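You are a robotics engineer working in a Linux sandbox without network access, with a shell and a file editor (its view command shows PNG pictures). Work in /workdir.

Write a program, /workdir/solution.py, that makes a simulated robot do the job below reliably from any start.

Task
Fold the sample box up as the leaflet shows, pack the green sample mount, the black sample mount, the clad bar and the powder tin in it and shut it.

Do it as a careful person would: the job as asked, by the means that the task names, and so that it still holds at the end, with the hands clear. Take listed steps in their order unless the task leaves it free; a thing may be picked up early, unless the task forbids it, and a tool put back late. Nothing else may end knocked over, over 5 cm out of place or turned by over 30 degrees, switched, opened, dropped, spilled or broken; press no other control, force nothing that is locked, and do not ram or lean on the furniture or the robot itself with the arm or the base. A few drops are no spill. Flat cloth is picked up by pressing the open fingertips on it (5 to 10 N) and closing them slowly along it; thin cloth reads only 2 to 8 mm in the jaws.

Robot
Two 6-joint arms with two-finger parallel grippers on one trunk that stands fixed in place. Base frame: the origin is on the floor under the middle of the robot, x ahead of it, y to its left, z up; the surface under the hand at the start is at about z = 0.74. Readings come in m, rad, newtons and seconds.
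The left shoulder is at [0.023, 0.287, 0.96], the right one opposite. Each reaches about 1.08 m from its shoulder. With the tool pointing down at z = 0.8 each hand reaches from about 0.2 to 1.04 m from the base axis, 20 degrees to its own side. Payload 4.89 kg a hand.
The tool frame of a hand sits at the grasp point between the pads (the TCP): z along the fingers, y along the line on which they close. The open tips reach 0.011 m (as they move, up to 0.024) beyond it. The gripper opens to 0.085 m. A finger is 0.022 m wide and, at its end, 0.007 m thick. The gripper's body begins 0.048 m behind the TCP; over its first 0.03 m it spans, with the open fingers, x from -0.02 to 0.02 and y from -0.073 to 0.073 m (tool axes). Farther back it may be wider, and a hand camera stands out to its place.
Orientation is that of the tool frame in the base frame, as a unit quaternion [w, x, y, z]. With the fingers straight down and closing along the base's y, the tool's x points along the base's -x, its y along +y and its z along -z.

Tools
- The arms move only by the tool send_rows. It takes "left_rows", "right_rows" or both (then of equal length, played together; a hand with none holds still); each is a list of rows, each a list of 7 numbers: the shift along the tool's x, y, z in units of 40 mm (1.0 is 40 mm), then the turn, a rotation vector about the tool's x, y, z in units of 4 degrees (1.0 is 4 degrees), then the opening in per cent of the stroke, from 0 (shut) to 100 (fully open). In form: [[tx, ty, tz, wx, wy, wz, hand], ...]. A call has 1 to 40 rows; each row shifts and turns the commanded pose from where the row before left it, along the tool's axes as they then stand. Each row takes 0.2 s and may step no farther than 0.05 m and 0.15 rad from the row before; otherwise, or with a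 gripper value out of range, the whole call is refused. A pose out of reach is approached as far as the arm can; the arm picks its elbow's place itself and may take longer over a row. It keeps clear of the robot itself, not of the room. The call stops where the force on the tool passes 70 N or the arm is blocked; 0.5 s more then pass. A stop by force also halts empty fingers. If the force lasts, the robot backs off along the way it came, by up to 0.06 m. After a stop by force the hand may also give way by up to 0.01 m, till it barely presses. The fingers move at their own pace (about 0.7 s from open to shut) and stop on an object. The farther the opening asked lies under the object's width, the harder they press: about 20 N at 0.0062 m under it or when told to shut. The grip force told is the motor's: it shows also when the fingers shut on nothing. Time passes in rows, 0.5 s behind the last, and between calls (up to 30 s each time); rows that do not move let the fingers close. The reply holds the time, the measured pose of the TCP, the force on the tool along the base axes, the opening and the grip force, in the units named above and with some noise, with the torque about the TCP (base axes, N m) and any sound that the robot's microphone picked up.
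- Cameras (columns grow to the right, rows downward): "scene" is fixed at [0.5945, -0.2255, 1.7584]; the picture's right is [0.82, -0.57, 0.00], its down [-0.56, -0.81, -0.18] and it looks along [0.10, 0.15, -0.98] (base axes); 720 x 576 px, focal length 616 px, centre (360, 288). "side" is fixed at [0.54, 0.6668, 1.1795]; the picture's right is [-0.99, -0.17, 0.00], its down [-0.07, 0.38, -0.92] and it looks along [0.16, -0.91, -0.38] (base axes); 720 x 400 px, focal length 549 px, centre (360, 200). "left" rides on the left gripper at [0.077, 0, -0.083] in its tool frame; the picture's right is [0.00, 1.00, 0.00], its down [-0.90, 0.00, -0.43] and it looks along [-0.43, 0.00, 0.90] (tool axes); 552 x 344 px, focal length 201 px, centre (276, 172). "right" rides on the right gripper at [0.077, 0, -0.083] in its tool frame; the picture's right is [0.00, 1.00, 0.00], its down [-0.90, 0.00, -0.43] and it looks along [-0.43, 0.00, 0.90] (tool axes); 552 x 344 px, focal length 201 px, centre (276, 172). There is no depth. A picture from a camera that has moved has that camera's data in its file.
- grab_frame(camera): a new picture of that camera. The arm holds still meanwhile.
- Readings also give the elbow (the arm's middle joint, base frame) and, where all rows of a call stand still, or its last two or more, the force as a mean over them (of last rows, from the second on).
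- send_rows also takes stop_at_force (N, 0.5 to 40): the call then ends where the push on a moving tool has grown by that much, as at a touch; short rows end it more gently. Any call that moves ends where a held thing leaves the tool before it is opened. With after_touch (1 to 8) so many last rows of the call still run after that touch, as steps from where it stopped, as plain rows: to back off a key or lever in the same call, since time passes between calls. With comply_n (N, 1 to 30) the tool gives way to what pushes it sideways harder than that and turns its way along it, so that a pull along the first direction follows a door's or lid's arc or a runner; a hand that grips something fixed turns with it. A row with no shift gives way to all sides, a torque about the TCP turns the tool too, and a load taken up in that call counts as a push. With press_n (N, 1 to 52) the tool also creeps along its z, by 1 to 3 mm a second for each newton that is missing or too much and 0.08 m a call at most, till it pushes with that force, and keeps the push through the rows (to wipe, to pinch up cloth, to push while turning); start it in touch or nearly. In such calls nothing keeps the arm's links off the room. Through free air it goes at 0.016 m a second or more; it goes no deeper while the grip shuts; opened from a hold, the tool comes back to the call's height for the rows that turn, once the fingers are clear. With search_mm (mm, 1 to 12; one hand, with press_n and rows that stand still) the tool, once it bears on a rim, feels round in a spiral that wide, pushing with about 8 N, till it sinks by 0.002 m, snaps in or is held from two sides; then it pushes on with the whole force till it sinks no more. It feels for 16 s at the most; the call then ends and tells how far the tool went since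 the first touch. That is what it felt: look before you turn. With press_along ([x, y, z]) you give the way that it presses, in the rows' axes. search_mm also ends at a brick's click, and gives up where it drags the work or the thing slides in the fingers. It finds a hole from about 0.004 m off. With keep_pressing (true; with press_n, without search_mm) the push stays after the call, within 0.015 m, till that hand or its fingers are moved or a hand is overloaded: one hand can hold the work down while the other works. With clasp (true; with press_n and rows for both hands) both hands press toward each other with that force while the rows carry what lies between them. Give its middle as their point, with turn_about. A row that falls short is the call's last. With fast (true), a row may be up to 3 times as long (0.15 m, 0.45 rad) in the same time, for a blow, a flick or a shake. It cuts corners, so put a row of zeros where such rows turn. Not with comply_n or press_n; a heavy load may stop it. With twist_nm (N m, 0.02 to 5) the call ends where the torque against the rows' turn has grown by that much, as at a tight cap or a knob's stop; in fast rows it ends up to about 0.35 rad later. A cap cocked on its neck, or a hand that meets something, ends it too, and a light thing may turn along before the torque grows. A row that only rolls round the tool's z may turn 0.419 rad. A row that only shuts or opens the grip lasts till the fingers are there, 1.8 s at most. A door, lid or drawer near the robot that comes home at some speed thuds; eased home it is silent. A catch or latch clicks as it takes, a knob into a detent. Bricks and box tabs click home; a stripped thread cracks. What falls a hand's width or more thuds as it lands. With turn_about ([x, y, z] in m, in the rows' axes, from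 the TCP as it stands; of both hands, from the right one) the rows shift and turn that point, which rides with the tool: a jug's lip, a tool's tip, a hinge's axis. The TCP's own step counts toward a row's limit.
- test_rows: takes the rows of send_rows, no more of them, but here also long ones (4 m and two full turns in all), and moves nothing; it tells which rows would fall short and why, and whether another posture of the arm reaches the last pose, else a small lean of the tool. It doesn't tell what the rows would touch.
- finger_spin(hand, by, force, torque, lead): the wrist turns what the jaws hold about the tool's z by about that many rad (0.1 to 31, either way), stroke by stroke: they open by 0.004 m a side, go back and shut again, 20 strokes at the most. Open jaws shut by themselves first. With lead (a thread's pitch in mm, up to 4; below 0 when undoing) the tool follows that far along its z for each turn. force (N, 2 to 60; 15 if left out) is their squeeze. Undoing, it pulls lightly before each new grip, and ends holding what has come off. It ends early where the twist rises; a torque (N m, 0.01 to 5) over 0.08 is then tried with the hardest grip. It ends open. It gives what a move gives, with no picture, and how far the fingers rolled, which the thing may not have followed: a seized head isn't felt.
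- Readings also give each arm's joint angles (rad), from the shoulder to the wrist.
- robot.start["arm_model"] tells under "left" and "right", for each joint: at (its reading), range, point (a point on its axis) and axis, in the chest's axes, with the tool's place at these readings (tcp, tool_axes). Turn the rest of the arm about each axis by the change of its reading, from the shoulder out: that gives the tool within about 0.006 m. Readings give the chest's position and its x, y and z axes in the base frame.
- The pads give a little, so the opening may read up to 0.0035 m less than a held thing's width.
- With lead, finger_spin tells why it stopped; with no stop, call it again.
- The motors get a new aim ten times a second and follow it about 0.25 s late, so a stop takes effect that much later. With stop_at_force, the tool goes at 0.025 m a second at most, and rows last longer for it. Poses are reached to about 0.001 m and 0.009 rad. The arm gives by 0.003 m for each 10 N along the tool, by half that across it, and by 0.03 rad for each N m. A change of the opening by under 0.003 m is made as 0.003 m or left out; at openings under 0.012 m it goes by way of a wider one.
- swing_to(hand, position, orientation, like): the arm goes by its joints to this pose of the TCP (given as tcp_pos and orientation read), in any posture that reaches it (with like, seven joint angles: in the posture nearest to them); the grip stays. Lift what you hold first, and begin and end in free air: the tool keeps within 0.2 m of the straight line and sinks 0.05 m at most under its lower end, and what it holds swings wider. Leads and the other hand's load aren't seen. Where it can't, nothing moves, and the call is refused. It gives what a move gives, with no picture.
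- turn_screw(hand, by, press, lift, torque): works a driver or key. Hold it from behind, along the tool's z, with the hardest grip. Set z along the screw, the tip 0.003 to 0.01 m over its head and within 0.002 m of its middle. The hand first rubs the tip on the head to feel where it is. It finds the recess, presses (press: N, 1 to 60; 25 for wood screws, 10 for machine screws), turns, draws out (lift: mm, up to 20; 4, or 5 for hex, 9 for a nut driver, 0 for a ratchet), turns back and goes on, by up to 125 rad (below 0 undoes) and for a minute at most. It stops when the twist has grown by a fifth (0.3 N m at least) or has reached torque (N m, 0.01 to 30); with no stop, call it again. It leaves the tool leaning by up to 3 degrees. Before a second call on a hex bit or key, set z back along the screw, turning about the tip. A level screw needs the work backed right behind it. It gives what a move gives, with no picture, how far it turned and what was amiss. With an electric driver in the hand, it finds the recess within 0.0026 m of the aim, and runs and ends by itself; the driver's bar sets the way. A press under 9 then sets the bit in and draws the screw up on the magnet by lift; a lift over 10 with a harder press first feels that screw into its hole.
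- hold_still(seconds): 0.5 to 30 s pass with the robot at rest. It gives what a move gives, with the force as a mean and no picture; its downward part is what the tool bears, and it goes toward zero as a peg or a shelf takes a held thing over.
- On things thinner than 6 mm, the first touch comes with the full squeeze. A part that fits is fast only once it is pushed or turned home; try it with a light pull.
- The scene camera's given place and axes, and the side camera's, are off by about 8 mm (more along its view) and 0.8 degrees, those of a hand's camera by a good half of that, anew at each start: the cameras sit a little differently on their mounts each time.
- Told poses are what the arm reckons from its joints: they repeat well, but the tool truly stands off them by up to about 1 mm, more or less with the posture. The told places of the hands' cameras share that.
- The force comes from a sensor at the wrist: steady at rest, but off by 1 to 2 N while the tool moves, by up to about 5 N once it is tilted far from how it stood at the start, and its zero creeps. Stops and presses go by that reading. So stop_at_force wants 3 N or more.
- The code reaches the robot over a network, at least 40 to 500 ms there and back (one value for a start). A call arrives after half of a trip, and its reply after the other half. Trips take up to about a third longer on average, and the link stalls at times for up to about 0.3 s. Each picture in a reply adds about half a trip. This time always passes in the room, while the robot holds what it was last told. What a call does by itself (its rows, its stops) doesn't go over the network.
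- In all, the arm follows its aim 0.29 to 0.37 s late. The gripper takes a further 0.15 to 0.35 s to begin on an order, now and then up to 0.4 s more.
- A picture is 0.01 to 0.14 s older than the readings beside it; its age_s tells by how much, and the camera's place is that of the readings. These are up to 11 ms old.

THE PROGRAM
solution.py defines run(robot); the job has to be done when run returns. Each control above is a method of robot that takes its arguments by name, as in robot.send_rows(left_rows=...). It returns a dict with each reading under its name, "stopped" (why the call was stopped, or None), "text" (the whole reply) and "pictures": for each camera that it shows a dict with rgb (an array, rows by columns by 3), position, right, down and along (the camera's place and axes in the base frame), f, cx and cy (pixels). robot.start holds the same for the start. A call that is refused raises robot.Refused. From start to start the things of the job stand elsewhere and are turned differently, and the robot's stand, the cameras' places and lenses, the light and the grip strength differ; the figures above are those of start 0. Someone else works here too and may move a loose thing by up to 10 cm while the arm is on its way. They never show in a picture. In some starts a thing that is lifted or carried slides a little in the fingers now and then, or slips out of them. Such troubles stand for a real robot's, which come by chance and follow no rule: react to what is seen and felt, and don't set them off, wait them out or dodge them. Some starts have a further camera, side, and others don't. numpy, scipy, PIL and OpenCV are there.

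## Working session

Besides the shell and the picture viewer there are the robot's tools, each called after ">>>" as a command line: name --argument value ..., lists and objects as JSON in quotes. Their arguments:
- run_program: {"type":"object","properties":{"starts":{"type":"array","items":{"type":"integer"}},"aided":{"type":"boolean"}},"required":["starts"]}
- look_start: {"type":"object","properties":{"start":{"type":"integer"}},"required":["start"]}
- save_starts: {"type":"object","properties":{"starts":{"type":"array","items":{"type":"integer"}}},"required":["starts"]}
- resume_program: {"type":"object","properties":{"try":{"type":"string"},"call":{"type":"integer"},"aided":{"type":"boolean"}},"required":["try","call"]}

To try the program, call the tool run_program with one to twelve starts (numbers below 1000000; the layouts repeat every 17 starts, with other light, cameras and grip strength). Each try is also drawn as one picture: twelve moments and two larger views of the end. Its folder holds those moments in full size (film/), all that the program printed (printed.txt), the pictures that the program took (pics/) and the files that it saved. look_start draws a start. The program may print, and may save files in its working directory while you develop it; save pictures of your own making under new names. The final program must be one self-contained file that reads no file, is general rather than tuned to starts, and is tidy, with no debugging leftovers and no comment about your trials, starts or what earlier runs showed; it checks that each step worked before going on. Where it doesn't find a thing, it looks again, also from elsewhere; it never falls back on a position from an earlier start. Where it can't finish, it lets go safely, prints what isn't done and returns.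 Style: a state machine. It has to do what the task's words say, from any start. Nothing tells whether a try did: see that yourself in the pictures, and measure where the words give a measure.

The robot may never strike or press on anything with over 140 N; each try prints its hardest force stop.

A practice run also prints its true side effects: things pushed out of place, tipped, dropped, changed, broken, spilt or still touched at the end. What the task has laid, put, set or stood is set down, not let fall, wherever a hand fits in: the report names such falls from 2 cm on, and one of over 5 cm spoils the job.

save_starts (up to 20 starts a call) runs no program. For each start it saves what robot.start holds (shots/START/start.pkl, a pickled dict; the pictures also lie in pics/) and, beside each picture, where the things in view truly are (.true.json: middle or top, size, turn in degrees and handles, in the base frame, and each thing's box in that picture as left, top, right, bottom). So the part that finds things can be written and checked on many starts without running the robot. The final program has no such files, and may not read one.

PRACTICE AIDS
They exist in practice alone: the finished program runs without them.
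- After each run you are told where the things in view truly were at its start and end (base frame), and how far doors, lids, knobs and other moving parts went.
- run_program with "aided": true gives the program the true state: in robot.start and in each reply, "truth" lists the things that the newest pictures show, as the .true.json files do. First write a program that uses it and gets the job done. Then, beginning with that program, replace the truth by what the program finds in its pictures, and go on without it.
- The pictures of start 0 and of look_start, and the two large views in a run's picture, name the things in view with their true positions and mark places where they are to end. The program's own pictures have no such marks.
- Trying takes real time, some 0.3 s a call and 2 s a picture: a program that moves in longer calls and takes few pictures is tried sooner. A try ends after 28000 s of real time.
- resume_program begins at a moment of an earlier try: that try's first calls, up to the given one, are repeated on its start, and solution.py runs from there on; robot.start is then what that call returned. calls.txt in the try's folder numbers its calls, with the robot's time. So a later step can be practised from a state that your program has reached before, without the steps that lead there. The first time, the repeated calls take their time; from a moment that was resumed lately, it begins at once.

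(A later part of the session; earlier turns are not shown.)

```bash
cd /workdir && cat src/10_head.py src/20_box.py && sed -n 1,230p src/30_vision.py
```

```text
"""Folds the sample box, packs the two mounts, the clad bar and the powder tin, and shuts it.

Lengths are in mm and angles in degrees. "Table" coordinates are those of the robot's base, with
z = 0 on the table top. "Box" coordinates have their origin under the middle of the box's floor,
x toward the lid and y to the left of that.
"""
from collections import Counter, namedtuple
from functools import cached_property
from itertools import product

import cv2
import numpy as np
from scipy.spatial.transform import Rotation

TABLE_TOP = np.array([0.0, 0.0, 740.0])
X, Y, Z = np.eye(3)


# ---------------------------------------------------------------- geometry

def vec(*values):
    return np.array(values, float)


def unit(v):
    return np.asarray(v, float) / np.linalg.norm(v, axis=-1, keepdims=True)


def sin(angle):
    return np.sin(np.radians(angle))


def cos(angle):
    return np.cos(np.radians(angle))


def wrap(angle):
    return (angle + 180.0) % 360.0 - 180.0


def ramp(values, low, high):
    return np.clip((values - low) / (high - low), 0, 1)


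def heading(angle):
    return vec(cos(angle), sin(angle), 0)


def bearing(v):
    return float(np.degrees(np.arctan2(v[1], v[0])))


def turn(axis, angle):
    x, y, z = unit(axis)
    k = np.array([[0, -z, y], [z, 0, -x], [-y, x, 0]])
    return np.eye(3) + sin(angle) * k + (1 - cos(angle)) * k @ k


def from_base(point):
    return np.asarray(point, float) * 1000.0 - TABLE_TOP


def inside(outline, points):
    """Which of the points lie within the polygon."""
    x, y = points[..., 0, None], points[..., 1, None]
    (x0, y0), (x1, y1) = outline[:, :2].T, np.roll(outline[:, :2], -1, 0).T
    crossing = ((y0 > y) != (y1 > y)) & (x < x0 + (y - y0) * (x1 - x0) / (y1 - y0 + 1e-9))
    return crossing.sum(-1) % 2 == 1


class Place(namedtuple("Place", "x y yaw")):
    """Where something stands on the table."""

    @property
    def origin(self):
        return vec(self.x, self.y, 0)

    @property
    def axes(self):
        return turn(Z, self.yaw)

    def to_table(self, points):
        return np.asarray(points, float) @ self.axes.T + self.origin

    def from_table(self, points):
        return (np.asarray(points, float) - self.origin) @ self.axes


# ---------------------------------------------------------------- the box

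CARD = 3.0
Panel = namedtuple("Panel", "parent hinge way outline")


def mirrored(half):
    return half + [(x, -y) for x, y in reversed(half)]


def box_panels():
    """The panels of the flat blank, each with its hinge and the way it runs from there."""
    table = {
        "floor": (None, (0, 0), (1, 0), mirrored([(-77.5, 92.5), (77.5, 92.5)])),
        "front wall": ("floor", (-76.5, 0), (-1, 0), mirrored([(-116.5, 93), (-75.5, 93)])),
        "wall top": ("front wall", (-115.5, 0), (-1, 0), mirrored([(-123.5, 89), (-114.5, 89)])),
        "inner wall": ("wall top", (-122.5, 0), (-1, 0), mirrored(
            [(-159.5, 33), (-162.5, 35), (-162.5, 66), (-159.5, 68), (-159.5, 86.5), (-121.5, 89)])),
        "back wall": ("floor", (76.5, 0), (1, 0), mirrored([(75.5, 92), (116.5, 92)])),
        "lid": ("back wall", (115.5, 0), (1, 0), mirrored([(114.5, 88), (259.7, 88)])),
        "flap": ("lid", (258.5, 0), (1, 0), mirrored([(257.5, 84.6), (290.3, 69.5)])),
    }
    wing = [(120.5, 86), (127.7, 99.7), (139.8, 110.2), (155.5, 118.3), (241, 118.3), (253.6, 86)]
    for side, s in (("left", 1), ("right", -1)):
        table[side + " side"] = ("floor", (0, 91.5 * s), (0, s), [
            (-74, 90.5 * s), (-74, 131 * s), (74, 131 * s), (74, 90.5 * s)])
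        table[side + " wing"] = ("lid", (195, 87 * s), (0, s), [(x, y * s) for x, y in wing])
        for end, e, length in (("front", -1, 50.5), ("back", 1, 47.3)):
            ear = [(72, 95), (72, 129), (73 + 0.6 * length, 129), (73 + length, 119), (73 + length, 95)]
            table[f"{side} {end} ear"] = (
                side + " side", (73 * e, 110 * s), (e, 0), [(x * e, y * s) for x, y in ear])
    return {name: Panel(parent, vec(*hinge, CARD / 2), vec(*way, 0),
                        np.array([(x, y, CARD / 2) for x, y in outline]))
            for name, (parent, hinge, way, outline) in table.items()}


PANELS = box_panels()
SLOTS = [np.array([(-72, 32 * s), (-72, 69 * s), (-67.5, 69 * s), (-67.5, 32 * s)]) for s in (1, -1)]
FLAT = dict.fromkeys(PANELS, 0.0)


def panel_frames(place, folds):
    """For each panel the rotation and shift that take it from the flat blank to the table."""
    frames = {"floor": (place.axes, place.origin)}
    for name, panel in PANELS.items():
        if panel.parent:
            axes, shift = frames[panel.parent]
            fold = turn(np.cross(panel.way, Z), folds[name])
            frames[name] = (axes @ fold, shift + axes @ (panel.hinge - fold @ panel.hinge))
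    return frames


def on_blank(points):
    return np.any([inside(panel.outline, points) for panel in PANELS.values()], 0)


def rim_points(spacing=4.0):
    """Points along the rims of the panels: panel, point, way along, way out, if at a slot, if cut."""
    rims = [(name, panel.outline[:, :2], 1) for name, panel in PANELS.items()]
    rims += [("floor", slot, -1) for slot in SLOTS]
    found = []
    for name, outline, sense in rims:
        for a, b in zip(outline, np.roll(outline, -1, 0)):
            length = np.linalg.norm(b - a)
            along = vec(*(b - a) / length, 0)
            out = np.cross(along, Z)
            if inside(outline, (a + b) / 2 + 0.3 * out[:2]) == (sense > 0):
                out = -out
            for s in np.arange(3.0 + (length - 6) % spacing / 2, length - 2.9, spacing):
                found.append((name, vec(*a, CARD / 2) + along * s, along, out, sense < 0))
    names, points, along, out, slot = map(np.array, zip(*found))
    return names, points, along, out, slot, slot | ~on_blank(points + 0.3 * out)


RIM_PANEL, RIM_POINT, RIM_ALONG, RIM_OUT, RIM_SLOT, RIM_CUT = rim_points()
RIM_INDEX = np.array([list(PANELS).index(name) for name in RIM_PANEL])


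def folded_rims(place, folds):
    """The rim points on the table, and the axes of the panel that each belongs to."""
    frames = panel_frames(place, folds)
    axes = np.array([frames[name][0] for name in PANELS])[RIM_INDEX]
    shifts = np.array([frames[name][1] for name in PANELS])[RIM_INDEX]
    return np.einsum("nij,nj->ni", axes, RIM_POINT) + shifts, axes


def card_between(place, folds, eye, points):
    """How white the card looks that hides each point from the eye; 0 where none does.

    Card is the whiter the more it faces up toward the light.
    """
    nearest, white = np.ones(len(points)), np.zeros(len(points))
    for name, (axes, shift) in panel_frames(place, folds).items():
        a, b = (eye - shift) @ axes, (points - shift) @ axes
        side = np.sign(a[2] - CARD / 2)
        s = ((1 + side) * CARD / 2 - a[2]) / (b[:, 2] - a[2] + 1e-9)
        hit = (s > 0) & (s < nearest)
        hit[hit] = inside(PANELS[name].outline, a + s[hit, None] * (b[hit] - a))
        nearest[hit], white[hit] = s[hit], whiteness(side * axes[2, 2])
    return white


def whiteness(upward):
    return 0.2 + 0.8 * ramp(upward, 0.1, 0.7)

# ---------------------------------------------------------------- pictures

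class View:
    """A picture with its camera. `error` is how the camera sits off its told place and axes."""

    def __init__(self, camera, picture, error, blockers=()):
        self.camera = camera
        self.rgb = np.asarray(picture["rgb"], np.float32)
        self.focal = picture["f"]
        self.centre = vec(picture["cx"], picture["cy"]) - 0.5
        self.told_eye = from_base(picture["position"])
        self.told_axes = Rotation.from_matrix(
            np.stack([picture["right"], picture["down"], picture["along"]], 1)).as_matrix()
        self.correct(error)
        self.covered = self.cover(blockers)
        self.wood = self.wood_colour()
        self.shades = (self.rgb / self.wood @ [[-0.5, 0.5, -0.3], [-0.5, 0.5, -0.3], [1, -1, 0]]).astype(np.float32)

    def wood_colour(self):
        colours = cv2.GaussianBlur(self.rgb, (0, 0), 1.0)[::3, ::3].reshape(-1, 3) + 1
        red, green, blue = colours.T
        warmth = np.log(red / blue)
        likely = (warmth > 0.15) & (warmth < 1.3) & (green > 0.6 * red) & (green < 1.1 * red) & (red > 50)
        likely &= green ** 2 < 1.35 * red * blue
        if likely.sum() < 100:
            return vec(170, 130, 90)
        return np.median(colours[likely & (warmth > np.percentile(warmth[likely], 90) - 0.2)], 0)

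    def cover(self, balls):
        """1 where one of the robot's balls is in the picture."""
        rows, columns = np.mgrid[:self.rgb.shape[0]:4, :self.rgb.shape[1]:4] + 1.5
        rays = unit(self.rays(np.stack([columns, rows], -1)))
        covered = np.zeros(rows.shape, np.float32)
        for *middle, radius in balls:
            offset = middle - self.eye
            if offset @ offset > radius ** 2:
                covered[rays @ offset > np.sqrt(offset @ offset - radius ** 2)] = 1
        return cv2.resize(covered, self.rgb.shape[1::-1])

    def rays(self, pixels):
        flat = (pixels - self.centre) / self.focal
        return np.concatenate([flat, np.ones_like(flat[..., :1])], -1) @ self.axes.T

    def correct(self, error):
        self.eye = self.told_eye + self.told_axes @ error[:3]
        self.axes = self.told_axes @ Rotation.from_rotvec(np.radians(error[3:6])).as_matrix()

    def pixels(self, points):
        local = (points - self.eye) @ self.axes
        return self.centre + self.focal * local[..., :2] / np.maximum(local[..., 2:], 1.0)

    def shows(self, points, margin=3):
        """Which points lie in the picture and are not behind the robot."""
        pixels = self.pixels(points)
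        seen = ((pixels > margin) & (pixels < vec(*self.rgb.shape[1::-1]) - 1 - margin)).all(-1)
        return seen & (self.sample(self.covered, pixels) < 0.5)

    @staticmethod
    def sample(image, pixels):
        count = pixels.size // 2
        grid = np.zeros((count // 1024 + 1, 1024, 2), np.float32)
        grid.reshape(-1, 2)[:count] = pixels.reshape(-1, 2)
        values = cv2.remap(image, grid, None, cv2.INTER_LINEAR, borderMode=cv2.BORDER_REPLICATE)
        return values.reshape(-1, *image.shape[2:])[:count].reshape(pixels.shape[:-1] + image.shape[2:])

    def at(self, image, points):
        return self.sample(image, self.pixels(points))

    @cached_property
    def colours(self):
        """How much each pixel is of each colour, from 0 to 1, judged against the wood."""
        soft = cv2.GaussianBlur(self.rgb, (0, 0), 0.7)
        red, green, blue = np.log((soft + 3) / (self.wood + 3)).astype(np.float32).transpose(2, 0, 1)
        cool = ramp(blue - red, 0.1, 0.3)
        dark = 1 - ramp(np.exp(green), 0.36, 0.54)
        found = {"blue": ramp(blue - red, 0.55, 0.8) * ramp(blue - green, 0.32, 0.46),
                 "green": ramp(2 * green - red - blue, -0.03, 0.06) * ramp(green - red, 0.17, 0.25),
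                 "yellow": ramp(green - blue, 0.25, 0.45) * ramp(red - blue, 0.25, 0.45)}
        found["grey"] = np.maximum(cool, dark) * (1 - found["blue"]) * (1 - found["green"])
        found["wood"] = (1 - ramp(np.abs(blue - red), 0.15, 0.35)) * (1 - found["green"]) * (1 - dark)
        found["light"], found["dark"] = np.exp(green), dark
        return found

    def drops(self, kinds, pixels, normals, offsets):
        """How steeply each kind of shade falls at these offsets along the normals."""
        along = normals[:, ::-1] * (1, -1)
        line = pixels[:, None] + normals[:, None] * offsets[None, :, None]
        falls = sum(self.sample(self.shades, line - 0.9 * normals[:, None] + s * along[:, None])
                    - self.sample(self.shades, line + 0.9 * normals[:, None] + s * along[:, None])
                    for s in (-1.2, 0, 1.2)) / 3
        return falls[np.arange(len(kinds)), :, kinds]


WHITE_ENDS, WHITE_BEGINS, DARK_ENDS = range(3)
Edges = namedtuple("Edges", "view index face kind pixel normal")


def expected_edges(view, place, folds):
    """The edges that the card's rims should make in the view. A cut shows as a dark band."""
    middles, axes = folded_rims(place, folds)
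    sight = view.eye - middles
    distance = np.linalg.norm(sight, axis=1)
    facing = np.einsum("ni,ni->n", axes[:, :, 2], sight) / distance
    along, out = (np.einsum("nij,nj->ni", axes, way) for way in (RIM_ALONG, RIM_OUT))
    band = RIM_CUT & (CARD * np.einsum("ni,ni->n", out, sight) / distance ** 2 * view.focal > 1.6)
    own = whiteness(np.sign(facing) * axes[:, 2, 2])
    parts = []
    for face in (np.sign(facing) * CARD / 2, -np.sign(facing) * CARD / 2):
        points = middles + axes[:, :, 2] * face[:, None]
        pixels = view.pixels(points)
        tangents = view.pixels(points + along) - pixels + 1e-9
        normals = unit(tangents)[:, ::-1] * (1, -1) * np.maximum(view.focal / distance, 1)[:, None]
        outward = out - axes[:, :, 2] * (np.sign(facing) * band)[:, None] * 5
        normals *= np.sign(np.einsum("ni,ni->n", normals, view.pixels(points + outward / 5) - pixels))[:, None]
        beyond = card_between(place, folds, view.eye, view.eye + view.rays(pixels + 2.5 * normals) * 3000.0)
        if not parts:
            step = own - np.where(band | RIM_SLOT, 0, beyond)
            kind = np.where(step > 0, WHITE_ENDS, WHITE_BEGINS)
            keep = (np.abs(facing) > 0.12) & ((step > 0.45) | (step < -0.45) & RIM_CUT)
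        else:
            kind = np.where(beyond > 0.6, WHITE_BEGINS, DARK_ENDS)
            keep = band & (middles[:, 2] > 10)
        keep &= view.shows(points) & (np.linalg.norm(tangents, axis=1) * distance > 0.35 * view.focal)
        keep[keep] = card_between(place, folds, view.eye, (points + (points - middles + out) / 5)[keep]) == 0
        parts.append([np.flatnonzero(keep), face[keep], kind[keep], pixels[keep], normals[keep]])
    return Edges(view, *map(np.concatenate, zip(*parts)))


def find_edges(expected, reach):
    """Of the expected edges those that the picture shows nearby, each where it is."""
    view, index, face, kind, pixels, normals = expected
    offsets = np.arange(-reach - 0.5, reach + 0.6, 0.5)
    drop = view.drops(kind, pixels, normals, offsets)
    best = 1 + np.argmax((drop * (1 - 0.4 * (offsets / reach) ** 2))[:, 1:-1], 1)
    a, b, c = (drop[np.arange(len(best)), best + k] for k in (-1, 0, 1))
    shift = offsets[best] + 0.25 * np.clip((c - a) / np.maximum(2 * b - a - c, 1e-6), -2, 2)
    found = pixels + normals * shift[:, None]
    return Edges(view, *(values[b > 0.08] for values in (index, face, kind, found, normals)))


def edge_misses(edges, place, folds):
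    """By how many pixels (close up: mm) the modelled rims miss the edges found."""
    points, axes = folded_rims(place, folds)
    return np.concatenate([
        np.einsum("ni,ni->n", e.normal / (e.normal ** 2).sum(1)[:, None], e.pixel - e.view.pixels(
            points[e.index] + axes[e.index, :, 2] * e.face[:, None])) for e in edges])


def settle(misses, values, prior, spread, scale, robust=True):
    """Robust least squares under a Gaussian prior: the values, and how well each is known."""
    for _ in range(4):
        base = misses(values)
        slopes = np.stack([(misses(values + 0.02 * e) - base) / 0.02 for e in np.eye(len(values))], 1)
        weights = 1 / (1 + robust * (base / scale) ** 2) ** 2 / scale ** 2
        normal = (slopes.T * weights) @ slopes + np.diag(1 / spread ** 2)
        values = values - np.linalg.solve(
            normal, (slopes.T * weights) @ base + (values - prior) / spread ** 2)
    return values, np.sqrt(np.diag(np.linalg.inv(normal)))


Fit = namedtuple("Fit", "place folds match doubt")


def fit_box(views, place, folds, loose=(), reaches=(8, 4, 2.5)):
    """Fits the box's place and its loose folds to the views. `match` is the share of rim found."""
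    def unpack(values):
        return Place(*values[:3]), {**folds, **dict(zip(loose, values[3:]))}

    values = prior = vec(*place, *[folds[name] for name in loose])
    spread = vec(30, 30, 10, *[4.0] * len(loose))
    for reach in reaches:
        expected = [expected_edges(view, *unpack(values)) for view in views]
        edges = [find_edges(e, reach) for e in expected]
        values, doubt = settle(lambda v: edge_misses(edges, *unpack(v)), values, prior, spread,
                               reach / 3)
    hits = np.abs(edge_misses(edges, *unpack(values))) < 1.3
    return Fit(*unpack(values), hits.sum() / max(60, sum(len(e.index) for e in expected)), doubt[:3].max())


def calibrate(views, places):
    """From views of the flat blank: its place, how each camera sits off, and whether all that is sound.

    The blank is first found in each view by itself. The cameras' errors are then what makes
    these findings agree, given that the arms tell their poses a little off, too.
    """
    cameras = sorted({view.camera for view in views})
    spreads = {camera: vec(8, 8, 16, 0.8, 0.8, 0.8) if camera == "scene" else vec(3, 3, 5, 0.5, 0.5, 0.5)
               for camera in cameras}
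    seen_from, matches = [], []
    for view, place in zip(views, places):
        def misses(error):
            view.correct(error)
            return edge_misses([edges], place, FLAT)

        error = np.zeros(6)
        for reach in (12, 8, 5, 2.5):
            view.correct(error)
            expected = expected_edges(view, place, FLAT)
            edges = find_edges(expected, reach)
            error, _ = settle(misses, error, np.zeros(6), 3 * spreads[view.camera], reach / 3)
        matches.append((np.abs(misses(error)) < 1.0).sum() / max(60, len(expected.index)))
        seen_from.append((place.from_table(view.eye), place.axes.T @ view.axes))

    def disagreement(values):
        out = []
        for view, (eye, axes) in zip(views, seen_from):
            view.correct(values[3:].reshape(-1, 6)[cameras.index(view.camera)])
            box = Place(*values[:3])
            tilt = view.axes @ (box.axes @ axes).T
            shift = box.origin - view.eye + tilt @ box.axes @ eye
            out += [shift / 0.6, np.degrees(Rotation.from_matrix(tilt).as_rotvec()) / 0.2]
        return np.concatenate(out)

    prior = vec(*places[0], *np.zeros(6 * len(cameras)))
    spread = np.concatenate([(30, 30, 10)] + [spreads[camera] for camera in cameras])
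    values, _ = settle(disagreement, prior, prior, spread, 1.0, robust=False)
    sound = min(matches) > 0.6 and np.abs(disagreement(values)).max() < 4 \
        and np.abs((values - prior) / spread).max() < 4.5
    return Place(*values[:3]), dict(zip(cameras, values[3:].reshape(-1, 6))), sound


def table_grid(step, z, x, y):
    xs, ys = np.arange(*x, step, dtype=float), np.arange(*y, step, dtype=float)
    return np.stack(np.broadcast_arrays(xs[:, None], ys[None], z), -1)


def table_spots(step, x, y):
    return table_grid(step, 0, x, y).reshape(-1, 3)
```

```bash
cd /workdir && sed -n 230,490p src/30_vision.py
```

```text
def spots_round(middle, reach, step):
    return table_spots(step, *[(c - reach, c + reach + step / 2) for c in middle[:2]])


def folded_outlines(place, folds):
    return [PANELS[name].outline @ axes.T + shift
            for name, (axes, shift) in panel_frames(place, folds).items()]


def fill(shape, outlines):
    mask = np.zeros(shape, np.uint8)
    for outline in outlines:
        cv2.fillPoly(mask, [np.round(outline * 8).astype(np.int32)], 1, shift=3)
    return mask


def search_box(view, folds, near=None, within=150, yaws=None):
    """Looks for the box's white shape on the table, all over or near a known place."""
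    step, half = 4.0, 330.0
    if near is None:
        grid = table_grid(step, CARD, (300 - half, 1100 + half), (-650 - half, 350 + half))
    else:
        grid = table_grid(step, CARD, *[(c - within - half, c + within + half) for c in near[:2]])
    white = (2 * view.at(view.colours["grey"] * ramp(view.colours["light"], 0.5, 0.8), grid) - 1) \
        * view.shows(grid)
    best, found = 0.3, None
    for yaw in np.arange(0, 360, 3.0) if yaws is None else yaws:
        place = Place(*(near or (0, 0))[:2], yaw)
        outlines = [view.eye + (o - view.eye) * ((view.eye[2] - CARD) / (view.eye[2] - o[:, 2:]))
                    for o in folded_outlines(place, folds)]
        shape = fill((int(2 * half / step),) * 2, [((o - place.origin + half) / step)[:, 1::-1] for o in outlines])
        ring = np.ones((7, 7), np.uint8)
        inner, outer = shape - cv2.erode(shape, ring), cv2.dilate(shape, ring) - shape
        pattern = inner / inner.sum() / 3 + shape / shape.sum() / 6 - outer / outer.sum() / 2
        scores = cv2.matchTemplate(white.astype(np.float32), pattern.astype(np.float32), cv2.TM_CCORR)
        if scores.max() > best:
            best = scores.max()
            x, y, _ = grid[np.unravel_index(scores.argmax(), scores.shape)] + half
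            found = Place(x, y, wrap(yaw))
    return found


def scan_fold(views, place, folds, name):
    """The angle of one fold at which the modelled rims meet the most edges and miss the fewest."""
    def score(angle):
        total, trial = 0.0, {**folds, name: angle}
        for view in views:
            expected = expected_edges(view, place, trial)
            misses = edge_misses([find_edges(expected, 3)], place, trial)
            total += (1 - ramp(np.abs(misses), 1, 3)).sum() - 0.4 * len(expected.index)
        return total - 0.02 * abs(angle - folds[name])

    step = 3 if name in ("back wall", "lid") else 5
    low, high = -45 if name.endswith("ear") else -2, 105 if name == "flap" else 96
    return float(max(np.arange(low + (folds[name] - low) % step, high, step), key=score))


def best(fits):
    return max(fits, key=lambda fit: fit.match)


def fit_folds(views, place, folds, loose):
    """Fits the box with its loose folds where a scan finds them or, if that is clearly better, as given."""
    given, scanned = fit_box(views, place, folds, loose), dict(folds)
    if given.match > 0.5:
        place = given.place
    for name in loose:
        scanned[name] = scan_fold(views, place, scanned, name)
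    found = fit_box(views, place, scanned, loose) if loose else given
    return given if given.match > found.match + 0.02 else found


# ---------------------------------------------------------------- the table

class Area:
    """A part of the table top, which tells how far points are from it."""

    STEP = 3.0
    GRID = table_grid(STEP, 0, (250, 1300), (-900, 500))

    def __init__(self, mask):
        self.distances = self.STEP * cv2.distanceTransform(1 - mask.astype(np.uint8), cv2.DIST_L2, 5)

    @classmethod
    def within(cls, outlines):
        return cls(fill(cls.GRID.shape[:2], [((o - cls.GRID[0, 0]) / cls.STEP)[:, 1::-1] for o in outlines]))

    def distance(self, points):
        return View.sample(self.distances, ((points - self.GRID[0, 0]) / self.STEP)[..., 1::-1])


def opened(mask, width):
    return cv2.morphologyEx(mask.astype(np.uint8), cv2.MORPH_OPEN, np.ones((width, width), np.uint8)) > 0


Table = namedtuple("Table", "front wall line")


def find_table(view, box):
    """How far the wood reaches to the front and to the wall, and the yellow line left of the box."""
    grid = Area.GRID
    seen = view.shows(grid)
    wood = opened((view.at(view.colours["wood"], grid) > 0.5) & seen, 9)
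    rows, columns = np.flatnonzero(wood.sum(1) > 25), np.flatnonzero(wood.sum(0) > 25)
    if not len(rows) or not len(columns):
        return None
    yellow = (view.at(view.colours["yellow"], grid) > 0.5) & seen & (grid[..., 1] > box.y)
    line = np.flatnonzero(yellow[rows[0]:rows[0] + 130].sum(0) > 20)
    return Table(grid[rows[0], 0, 0], grid[0, columns[0], 1], grid[0, line[0], 1] if len(line) else np.inf)


def find_clutter(view, table, box, folds, items):
    """Where things that are no part of the job stand, or hide the table."""
    grid = Area.GRID
    ours = [view.pixels(o) for o in folded_outlines(box, folds)]
    ours += [cv2.convexHull(view.pixels(item.points(4)).astype(np.float32))[:, 0] for item in items]
    ours = cv2.dilate(fill(view.rgb.shape[:2], ours), np.ones((5, 5), np.uint8)).astype(np.float32)
    bare = view.at(view.colours["wood"] + ours, grid) > 0.5
    return Area(opened(~bare & view.shows(grid) & (grid[..., 0] > table.front), 8))


# ---------------------------------------------------------------- the things to pack

class Shape(namedtuple("Shape", "length width height mirror colour face")):
    """An item's size as it lies, how high its side mirrors the table, and its looks."""

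    @property
    def is_round(self):
        return self.length == self.width

    def rim(self, yaw):
        """Points round the footprint, about its middle, and the outward normals there."""
        if self.is_round:
            normals = np.array([heading(angle) for angle in range(0, 360, 15)])
            return normals * self.width / 2, normals
        rim = [(s * X * self.length / 2 + t * Y * self.width, s * X)
               for s in (1, -1) for t in np.linspace(-0.35, 0.35, 5)]
        rim += [(s * Y * self.width / 2 + t * X * self.length, s * Y)
                for s in (1, -1) for t in np.linspace(-0.42, 0.42, 8)]
        return np.array(rim).transpose(1, 0, 2) @ turn(Z, yaw).T

    def tumbled(self):
        """The same item upside down, and on its side."""
        plain = self._replace(colour="green" if self.colour == "green" else "grey", face="plain")
        return [plain, plain._replace(width=self.height, height=self.width, mirror=0)]


ITEMS = {
    "green sample mount": Shape(40, 40, 20, 0, "green", "bright"),
    "black sample mount": Shape(40, 40, 20, 0, "grey", "bright"),
    "clad bar": Shape(60, 28, 18, 0, "grey", "rough"),
    "powder tin": Shape(47, 47, 24, 16, "blue", "bright"),
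}
PACKING = dict(zip(ITEMS, [(-24, 34), (30, 34), (32, -33), (-23, -33)]))


class Item(namedtuple("Item", "shape place")):
    """How and where an item lies."""

    @property
    def origin(self):
        return self.place.origin

    def points(self, margin=0.0, levels=(0, 0.5, 1)):
        """Points round its side, at these shares of its height."""
        rim, normals = self.shape.rim(self.place.yaw)
        return np.vstack([self.origin + rim + margin * normals + Z * self.shape.height * t for t in levels])


class ItemFinder:
    """Finds the items in a view: on wood by their colours, and on card, which is grey too, by outline."""

    def __init__(self, view, box, folds):
        self.view, self.box, self.folds, colours = view, box, folds, view.colours
        card = fill(view.rgb.shape[:2], [view.pixels(o) for o in folded_outlines(box, folds)])
        self.card = cv2.dilate(card, np.ones((5, 5), np.uint8)).astype(np.float32)
        grey = np.where(self.card, colours["dark"], colours["grey"])
        self.thing = np.clip(grey + colours["green"] + colours["blue"], 0, 1)
        self.light = np.log(colours["light"])
        self.lively = ramp(np.abs(self.light - cv2.blur(self.light, (7, 7))), 0.02, 0.08)

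    def shows(self, item):
        """Whether the item's top would be in plain sight."""
        return self.in_sight(item.points(4, [1])).all()

    def in_sight(self, points):
        return self.view.shows(points) & (card_between(self.box, self.folds, self.view.eye, points) == 0)

    def scores(self, shape, middles, yaw):
        """How well the shape would fit the picture at each of these places."""
        view = self.view
        rim, normals = shape.rim(yaw)
        top = middles[:, None] + Z * shape.height
        facing = np.einsum("mnk,nk->mn", view.eye - top - rim, normals) > 0
        edge = top + rim - Z * (shape.height - shape.mirror) * facing[..., None]
        seen = view.shows(edge)
        share = seen / np.maximum(seen.sum(1, keepdims=True), 0.75 * len(rim))
        pixel = np.linalg.norm(view.eye - edge, axis=2, keepdims=True) / view.focal
        contrast = sum(view.at(self.thing, edge - gap * normals) - view.at(self.thing, edge + gap * normals)
                       for gap in (np.maximum(2, 1.6 * pixel), np.maximum(4.5, 3 * pixel))) / 2
        weakest = np.sort(np.where(seen, contrast, 0.5), 1)[:, :6].mean(1)
        across = np.array([view.at(self.light, edge + gap * normals) for gap in (-3, -1.5, 0, 1.5, 3)])
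        steps = ramp(np.abs(across[2:] - across[:-2]), 0.04, 0.13)
        outline = ramp(((0.8 * steps.max(0) + 0.2 * steps[1]) * share).sum(1), 0.55, 1.0)
        if shape.face != "plain":
            outline *= ramp(view.at(self.lively, top + 0.45 * rim[::2]).mean(1), 0.1, 0.3)
        form = np.maximum(0.75 * (contrast * share).sum(1) + 0.25 * weakest,
                          outline * (view.at(self.card, edge).mean(1) > 0.2))
        own = view.at(view.colours[shape.colour], top + rim - 3.5 * normals).mean(1)
        bright = ramp(view.at(view.colours["light"], top + rim[::4] / 5).mean(1), 0.85, 1.15)
        face = {"bright": 0.7 + 0.3 * bright, "rough": 1 - 0.1 * bright, "plain": 0.85}[shape.face]
        return np.minimum(own / 0.6, 1) * form * face * ~self.cuts_wall(top + rim)

    def cuts_wall(self, rims):
        """Which of the rims would lie partly within the box's walls and partly without."""
        within = (np.abs(self.box.from_table(rims)[..., :2] - (2, 0)) < (72, 91)).all(-1)
        return within.any(1) & ~within.all(1) & (self.folds["front wall"] > 70)

    def best(self, shape, middles, yaws):
        scores = np.array([self.scores(shape, middles, yaw) for yaw in yaws])
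        i, j = np.unravel_index(scores.argmax(), scores.shape)
        return middles[j], yaws[i], scores[i, j]

    def locate(self, shape, spots):
        """The best score of the shape near any of the spots, and the item that this makes."""
        middle, yaw, score = self.best(shape, spots, [0] if shape.is_round else np.arange(0, 180, 10.0))
        for step in (1.5, 0.5):
            middle, yaw, score = self.best(shape, spots_round(middle, 3 * step, step),
                                           [0] if shape.is_round else yaw + 2 * step * np.arange(-3, 4))
        return score, Item(shape, Place(middle[0], middle[1], yaw))

    def near(self, item):
        """The item as it lies, if it is about where it was taken to be."""
        score, found = self.locate(item.shape, spots_round(item.place, 9, 3))
        return found if score > 0.42 else None

    def search(self, wanted, spots):
        """Those of the wanted items that lie at any of the spots in one of their shapes, no two in one spot."""
        view, ring = self.view, np.array([heading(angle) for angle in range(0, 360, 45)])
        plain = any(shape.face == "plain" for shapes in wanted.values() for shape in shapes)
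        marks = self.thing + self.card * (1 if plain else self.lively)
        spots = spots[self.in_sight(spots + 18 * Z)]
        spots = spots[view.at(marks, spots[:, None] + 13 * ring + 20 * Z).mean(1) > 0.35]
        spots = spots[view.at(self.thing, spots[:, None] + 50 * ring + 10 * Z).mean(1) < 0.6]
        found = {}
        while len(spots):
            fits = [(*self.locate(shape, spots), name) for name in wanted if name not in found
                    for shape in wanted[name]]
            fits = [fit for fit in fits if fit[0] > 0.48]
            if not fits:
                break
            _, item, name = max(fits, key=lambda fit: fit[0] + (fit[1].shape.colour != "grey"))
            found[name] = item
            spots = spots[np.linalg.norm(spots - item.origin, axis=1) > 30]
        return found
```

```bash
cd /workdir && cat src/40_robot.py src/45_plans.py
```

```text
# ---------------------------------------------------------------- the robot

HANDS = ("left", "right")
OTHER = {"left": "right", "right": "left"}
SIDE = {"left": 1, "right": -1}
STROKE = 85.3
BACK_EDGE = (-11, 0, 0)
Pose = namedtuple("Pose", "point axes opening step", defaults=(0.0, 40.0))
TABLE = Place(0, 0, 0)


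class Trouble(Exception):
    """A step did not go as it should."""


def tip_length(opening):
    """How far the fingertips reach beyond the TCP."""
    return float(np.sqrt(57.5 ** 2 - (opening / 2 - 5.7) ** 2) - 33)


def down(camera, lean=0.0, toward=None):
    """Tool axes with the fingers down, the camera on this heading and the wrist leaning."""
    x = heading(camera)
    return turn(np.cross(Z, heading(camera if toward is None else toward)), lean) \
        @ np.stack([x, np.cross(-Z, x), -Z], 1)


def tip_pose(place, point, axes, opening=0.0, edge=(0, 0, 0)):
    """The pose that brings the fingertips (or one edge of them) to a point, in a place's axes."""
    axes = place.axes @ axes
    return Pose(place.to_table(point) - axes @ (vec(*edge) + Z * tip_length(opening)), axes, opening)


def raised(pose, by):
    return pose._replace(point=pose.point + Z * by)


def slow(step, *poses):
    return [pose._replace(step=step) for pose in poses]


def gripper_balls(pose):
    """Balls (x, y, z, radius) that roughly fill the gripper and its camera."""
    tip, half = tip_length(pose.opening), pose.opening / 2
    balls = [(77, 0, -90, 24), (0, 0, -85, 36), (0, 0, -115, 40), (0, 0, -155, 40)]
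    for s in (1, -1):
        balls += [(x, s * (half + 3.5), tip - z, 6.5) for x in (5, -5) for z in (6, 15)]
        balls += [(0, s * (half + 5), tip - 28, 13)]
        balls += [(0, s * ((half + 11) * (1 - t) + (46 + half / 5) * t), (tip - 44) * (1 - t) - 62 * t, 18)
                  for t in (0, 0.33, 0.67, 1)]
    balls = np.array(balls)
    return np.c_[pose.point + balls[:, :3] @ pose.axes.T, balls[:, 3]]


class Arm:
    """The kinematics of one arm, to tell what it reaches and where its links then are."""

    JOINTS = [0, 1, 3, 4, 5, 6]

    def __init__(self, start, hand):
        model = start["arm_model"][hand]
        chest = from_base(start["chest position"])
        self.zero, self.limits, points, self.ways = (
            np.array(model[key])[self.JOINTS] for key in ("at", "range", "point", "axis"))
        self.points = chest + 1000 * points
        self.tool = Pose(chest + 1000 * np.array(model["tcp"]),
                         Rotation.from_matrix(np.array(model["tool_axes"]).T).as_matrix())

    def chain(self, angles):
        """The tool's place and axes at these joint angles, and each joint's place and axis."""
        axes, shift, points, ways = np.eye(3), np.zeros(3), [], []
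        for point, way, angle in zip(self.points, self.ways, np.degrees(angles - self.zero)):
            points.append(axes @ point + shift)
            ways.append(axes @ way)
            joint = turn(ways[-1], angle)
            axes, shift = joint @ axes, joint @ (shift - points[-1]) + points[-1]
        return axes @ self.tool.point + shift, axes @ self.tool.axes, np.array(points), np.array(ways)

    def solve(self, pose):
        """Joint angles for the pose with the elbow well bent, or None."""
        angles = self.zero
        for _ in range(30):
            point, axes, points, ways = self.chain(angles)
            miss = np.r_[pose.point - point, 300 * Rotation.from_matrix(pose.axes @ axes.T).as_rotvec()]
            if np.abs(miss).max() < 0.5:
                return angles if angles[2] > 0.3 else None
            slopes = np.vstack([np.cross(ways, point - points).T, 300 * ways.T])
            change = slopes.T @ np.linalg.solve(slopes @ slopes.T + 10 * np.eye(6), miss)
            angles = np.clip(angles + change / max(1, np.abs(change).max() / 0.4),
                             self.limits[:, 0] + 0.1, self.limits[:, 1] - 0.1)
        return None

    def within_reach(self, pose):
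        """The pose, drawn back toward the shoulder as far as it takes to reach it."""
        back = unit((self.points[0] - pose.point) * (1, 1, 0))
        drawn = (pose._replace(point=pose.point + back * by) for by in range(0, 160, 20))
        return next((near for near in drawn if self.solve(near) is not None), pose)

    def balls(self, angles):
        """Balls that roughly fill the links."""
        point, axes, joints, _ = self.chain(angles)
        across, wrist = unit(joints[1] - joints[0]), point - 242 * axes[:, 2]
        links = [(joints[1], joints[2] + 131 * across, 58), (joints[2] + 131 * across, joints[2], 58),
                 (joints[2], joints[3], 44), (joints[3] - 15 * across, joints[4], 42),
                 (joints[4] + 30 * unit(joints[4] - wrist), wrist, 42),
                 (wrist - 25 * axes[:, 2], point - 170 * axes[:, 2], 42)]
        return np.array([(*(a + (b - a) * t), radius) for a, b, radius in links
                         for t in np.linspace(0, 1, int(np.linalg.norm(b - a) / 35) + 2)])


class Hands:
    """Moves the two hands through poses given in table coordinates."""

    GIVE = vec(0.2, 0.2, 0.4)  # mm per newton along the tool's axes

    def __init__(self, robot):
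        self.robot = robot
        self.reply = robot.start
        self.arms = {hand: Arm(robot.start, hand) for hand in HANDS}
        self.aim = {hand: self.measured(hand) for hand in HANDS}
        self.clicks = 0

    def measured(self, hand):
        w, *xyz = self.reply[hand + "_orientation"]
        return Pose(from_base(self.reply[hand + "_tcp_pos"]), Rotation.from_quat([*xyz, w]).as_matrix(),
                    min(self.opening(hand), STROKE))

    def opening(self, hand):
        return max(0.0, 1000 * self.reply[hand + "_opening"])

    def force(self, hand):
        return np.array(self.reply[hand + "_contact_force"])

    def tip(self, hand, edge=(0, 0, 0)):
        pose = self.measured(hand)
        return pose.point + pose.axes @ (vec(*edge) + Z * tip_length(pose.opening))

    def balls(self, hand):
        angles = np.array(self.reply[hand + "_joint angles"])[Arm.JOINTS]
        return np.vstack([self.arms[hand].balls(angles), gripper_balls(self.measured(hand))])

    def take_aim(self, hand, loaded=True):
        """Reckons the arm's aim anew from where the tool is and what pushes it."""
        point, axes, *_ = self.measured(hand)
        if loaded:
            point = point - axes @ (self.GIVE * (axes.T @ self.force(hand)))
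        self.aim[hand] = Pose(point, axes, self.aim[hand].opening)

    def listen(self, reply):
        self.clicks += sum(line.count("click") for line in reply["text"].split("\n") if "heard" in line)
        return reply

    def picture(self, camera):
        return self.listen(self.robot.grab_frame(camera=camera))["pictures"][camera]

    def wait(self, seconds):
        self.reply = self.listen(self.robot.hold_still(seconds=seconds))

    def row_poses(self, ways):
        """Cuts the ways into rows; hands that move together keep step from pose to pose."""
        now, rows = {hand: self.aim[hand] for hand in ways}, []
        for k in range(max(map(len, ways.values()))):
            goal = {hand: way[min(k, len(way) - 1)] for hand, way in ways.items()}
            twist = {h: Rotation.from_matrix(now[h].axes.T @ goal[h].axes).as_rotvec() for h in ways}
            count = int(np.ceil(max(max(np.linalg.norm(goal[h].point - now[h].point) / goal[h].step,
                                        np.linalg.norm(twist[h]) / 0.13, 1) for h in ways) - 1e-6))
            for t in np.arange(1, count + 1) / count:
                rows.append({h: Pose(now[h].point + t * (goal[h].point - now[h].point),
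                                     now[h].axes @ Rotation.from_rotvec(t * twist[h]).as_matrix(),
                                     now[h].opening + t * (goal[h].opening - now[h].opening))
                             for h in ways})
            now = goal
        return rows

    def row(self, hand, pose):
        last, self.aim[hand] = self.aim[hand], pose
        twist = Rotation.from_matrix(last.axes.T @ pose.axes).as_rotvec()
        return [*map(float, last.axes.T @ (pose.point - last.point) / 40),
                *map(float, np.degrees(twist) / 4), float(np.clip(100 * pose.opening / STROKE, 0, 100))]

    def move_both(self, ways, **options):
        """Plays the ways. Tells "touch" or "loss" (of a held thing) if that ended the move."""
        rows = self.row_poses(ways)
        for first in range(0, len(rows), 40):
            steps = {hand + "_rows": [self.row(hand, row[hand]) for row in rows[first:first + 40]] for hand in ways}
            self.reply = self.listen(self.robot.send_rows(**steps, **options))
            stop = self.reply["stopped"]
            meant = {hand: self.aim[hand].point for hand in ways}
            if stop or "press_n" in options:
                for hand in ways:
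                    self.take_aim(hand)
            if stop and "left the tool" in stop:
                return "loss"
            if stop and "changed" in stop and "stop_at_force" in options:
                return "touch"
            if stop:
                raise Trouble(stop)
            for hand in ways:
                if "press_n" not in options and np.linalg.norm(self.measured(hand).point - meant[hand]) > 35:
                    self.take_aim(hand)
                    raise Trouble(f"the {hand} hand fell short")
        return None

    def move(self, hand, *poses, **options):
        return self.move_both({hand: poses}, **options)

    def insist(self, ways):
        """Moves on where the card only slid along open fingers."""
        for _ in range(4):
            if self.move_both(ways) is None:
                return

    def shift(self, hand, by, step=40.0, **options):
        pose = self.aim[hand]
        return self.move(hand, pose._replace(point=pose.point + by, step=step), **options)

    def feel(self, hand, by, force=4.0):
        """Moves gently until something is touched; tells whether it was."""
        return self.shift(hand, by, 3.0, stop_at_force=force) == "touch"

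    def lower(self, **goals):
        """Brings the hands down gently through what should be free air."""
        if self.move_both({hand: slow(5, goal) for hand, goal in goals.items()}, stop_at_force=7):
            raise Trouble("the fingers came down on something")

    def grip(self, hand, opening, rows=4):
        self.insist({hand: [self.aim[hand]._replace(opening=opening)] * rows})

    def press(self, hand, force, shift=(0, 0, 0)):
        """Presses straight down, and keeps pressing until the hand is moved."""
        pose = self.aim[hand]
        self.move(hand, *[pose._replace(point=pose.point + shift)] * 6, press_n=force, keep_pressing=True,
                  press_along=[float(v) for v in pose.axes.T @ -Z])

    def travel_way(self, hand, goal, height):
        """Up, across with the fingertips at least this high, and down to the goal."""
        start, end = (self.arms[hand].within_reach(raised(pose, max(0, height + 6 - gripper_balls(pose)[4:, 2].min())))
                      for pose in (self.aim[hand]._replace(step=40.0), goal._replace(step=40.0)))
        middle = Pose((start.point + end.point) / 2, down(180), end.opening)
        if Rotation.from_matrix(start.axes.T @ end.axes).magnitude() > 2.0:
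            return [start, middle, end, goal]
        return [start, end, end, goal]

    def travel(self, height, **goals):
        self.move_both({hand: self.travel_way(hand, goal, height) for hand, goal in goals.items()})
        for hand in goals:
            if np.linalg.norm(self.measured(hand).point - self.aim[hand].point) > 2.5:
                self.take_aim(hand, loaded=False)
                self.move(hand, goals[hand])


# ---------------------------------------------------------------- planning

PIVOT = vec(30, 0, 0)
WORK_SPACE = np.array([(-200, -165, 0), (325, -165, 0), (325, 165, 0), (-200, 165, 0)], float)
CARRY_HEIGHT = 49.0
UNDER_LID = 32.0
Grasp = namedtuple("Grasp", "hand width camera lean")


def stations(table):
    """Where the box is worked on: with its front over the table's edge, and with its lid in reach."""
    x, y = np.clip(600, table.front + 100, table.front + 125), min(-150, table.line - 170)
    return Place(x, y, 5), Place(min(x, 600), y, 5)


def between(start, end, count):
    """Places that take the blank from one place to another, turning it about its pivot."""
    a, b = start.to_table(PIVOT), end.to_table(PIVOT)
    return [about_pivot(a + t * (b - a), start.yaw + t * wrap(end.yaw - start.yaw))
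            for t in np.arange(1, count + 1) / count]


def about_pivot(point, yaw):
    return Place(*(point - turn(Z, yaw) @ PIVOT)[:2], wrap(yaw))


def strokes(start, goal):
    """The places between strokes. A wide turn is made on the spot, with the lid going round the right."""
    twist = (goal.yaw - start.yaw + 150) % 360 - 150
    if abs(twist) <= 45:
        return [goal]
    spot, count = goal.to_table(PIVOT) - 25 * Y, int(np.ceil(abs(twist) / 55))
    there = int(np.linalg.norm(start.to_table(PIVOT) - spot) < 50)
    return [about_pivot(spot, start.yaw + twist * k / count) for k in range(there, count)] + [goal]


def drag_grips(start, goal, table, arms):
    """Where and how each hand presses on the flat blank to drag it.

    A large panel rubs on the table far from the finger and is hard to turn, so the ears come first.
    """
    halfway = between(start, goal, 2)[0].yaw
    axes = {hand: down(90 * s - halfway, 15, 145 * s - halfway) for hand, s in SIDE.items()}
    ears = np.array([(95 * e, 111 * s, 0) for e in (1, -1) for s in (1, -1)], float)
    paths = np.array([place.to_table(ears) for place in [start] + between(start, goal, 4)])
    ears = [ears[k] for k in np.argsort(paths[..., 1].mean(0)) if paths[:, k, 0].min() > table.front + 45]
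    if len(ears) > 1:
        grips = {"left": (ears[-1], axes["left"]), "right": (ears[0], axes["right"])}
        angles = [arms[hand].solve(tip_pose(place, *grips[hand])) for hand in HANDS for place in (start, goal)]
        if all(a is not None and a[2] > 0.7 for a in angles):
            return grips
    return {hand: (PIVOT + heading(90 * s - halfway) * 105, axes[hand]) for hand, s in SIDE.items()}


def room_needed(box, folds, goals, works):
    """The part of the table that the blank sweeps on its way and that the fingers need round it."""
    places = [box]
    for goal in goals:
        places += between(places[-1], goal, 12)
    return Area.within([outline for place in places for outline in folded_outlines(place, folds)]
                       + [place.to_table(WORK_SPACE) for place in works])


def carried(pose, start, end):
    """The pose, moved along with something that goes from one place to another."""
    return pose._replace(point=end.to_table(start.from_table(pose.point)),
                         axes=end.axes @ start.axes.T @ pose.axes)


def grasp_pose(grasp, place, lift=0.0, spread=0.0):
    """The hand at an item, the lowest edge of its fingertips just over the item's foot."""
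    axes = down(grasp.camera, grasp.lean)
    pose = tip_pose(place, Z * (3.5 + 11 * abs(sin(grasp.lean)) + lift), axes, grasp.width)
    return pose._replace(opening=min(grasp.width + spread, STROKE))


def grasps(shape, leans):
    """Ways to take an item; the camera's heading counts from the item's own."""
    if shape.is_round:
        ways = [(shape.width, camera) for camera in range(0, 360, 15)]
    else:
        ways = [(shape.width, 0), (shape.width, 180), (shape.length, 90), (shape.length, 270)]
    return [Grasp(hand, width, camera, lean) for hand in HANDS for width, camera in ways for lean in leans]


class Surroundings:
    """What a hand has to keep clear of while it moves one item."""

    def __init__(self, arms, table, clutter, box, folds, others):
        self.arms, self.table, self.clutter = arms, table, clutter
        solids = [other.points(-depth) for other in others for depth in (0, 9, 18)]
        self.points = np.vstack([folded_rims(box, folds)[0], *solids])
        self.standing = self.points[self.points[:, 2] > 5]

    def table_room(self, spots):
        """How far each spot on the table is from anything, the table's edge included."""
        things = np.linalg.norm(spots[:, None, :2] - self.points[:, :2], axis=2).min(1)
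        return np.min([things, self.clutter.distance(spots), spots[:, 0] - self.table.front], 0)

    def hand_room(self, pose):
        """The gripper's least distance from anything. Clutter, its height unknown, counts less higher up."""
        balls = gripper_balls(pose)
        middles, radii = balls[:, :3], balls[:, 3]
        things = np.linalg.norm(middles[:, None] - self.standing, axis=2).min(1)
        clutter = self.clutter.distance(middles) + 0.6 * np.maximum(middles[:, 2] - radii - 25, 0)
        return (np.minimum(things, clutter) - radii).min()

    def arm_fits(self, hand, pose):
        """Whether the arm reaches the pose without winding up its wrist or nearing the wall."""
        angles = self.arms[hand].solve(pose) if abs(wrap(bearing(pose.axes[:, 0]))) > 55 else None
        if angles is None:
            return False
        balls = np.vstack([self.arms[hand].balls(angles), gripper_balls(pose)])
        return (balls[:, 1] - np.minimum(1.6 * balls[:, 3], balls[:, 3] + 15)).min() > self.table.wall

    def choose(self, options, least=1.0):
        """Of (choice, hand, poses, cost), the roomiest and cheapest choice that the arm can do."""
        rooms = [min(self.hand_room(pose) for pose in poses) for _, _, poses, _ in options]
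        for k in np.argsort([cost - min(room, 20) for (*_, cost), room in zip(options, rooms)]):
            choice, hand, poses, _ = options[k]
            if rooms[k] > least and all(self.arm_fits(hand, pose) for pose in poses):
                return choice
        return None


def grasp_cost(grasp, place, box):
    """Upright grasps across the narrow way, by the hand on that side, come first."""
    across = SIDE[grasp.hand] * (place.y - box.y) < -60
    return abs(grasp.lean) / 4 + grasp.width / 10 + 25 * across \
        + abs(wrap(place.yaw + grasp.camera - 180)) / 40
```

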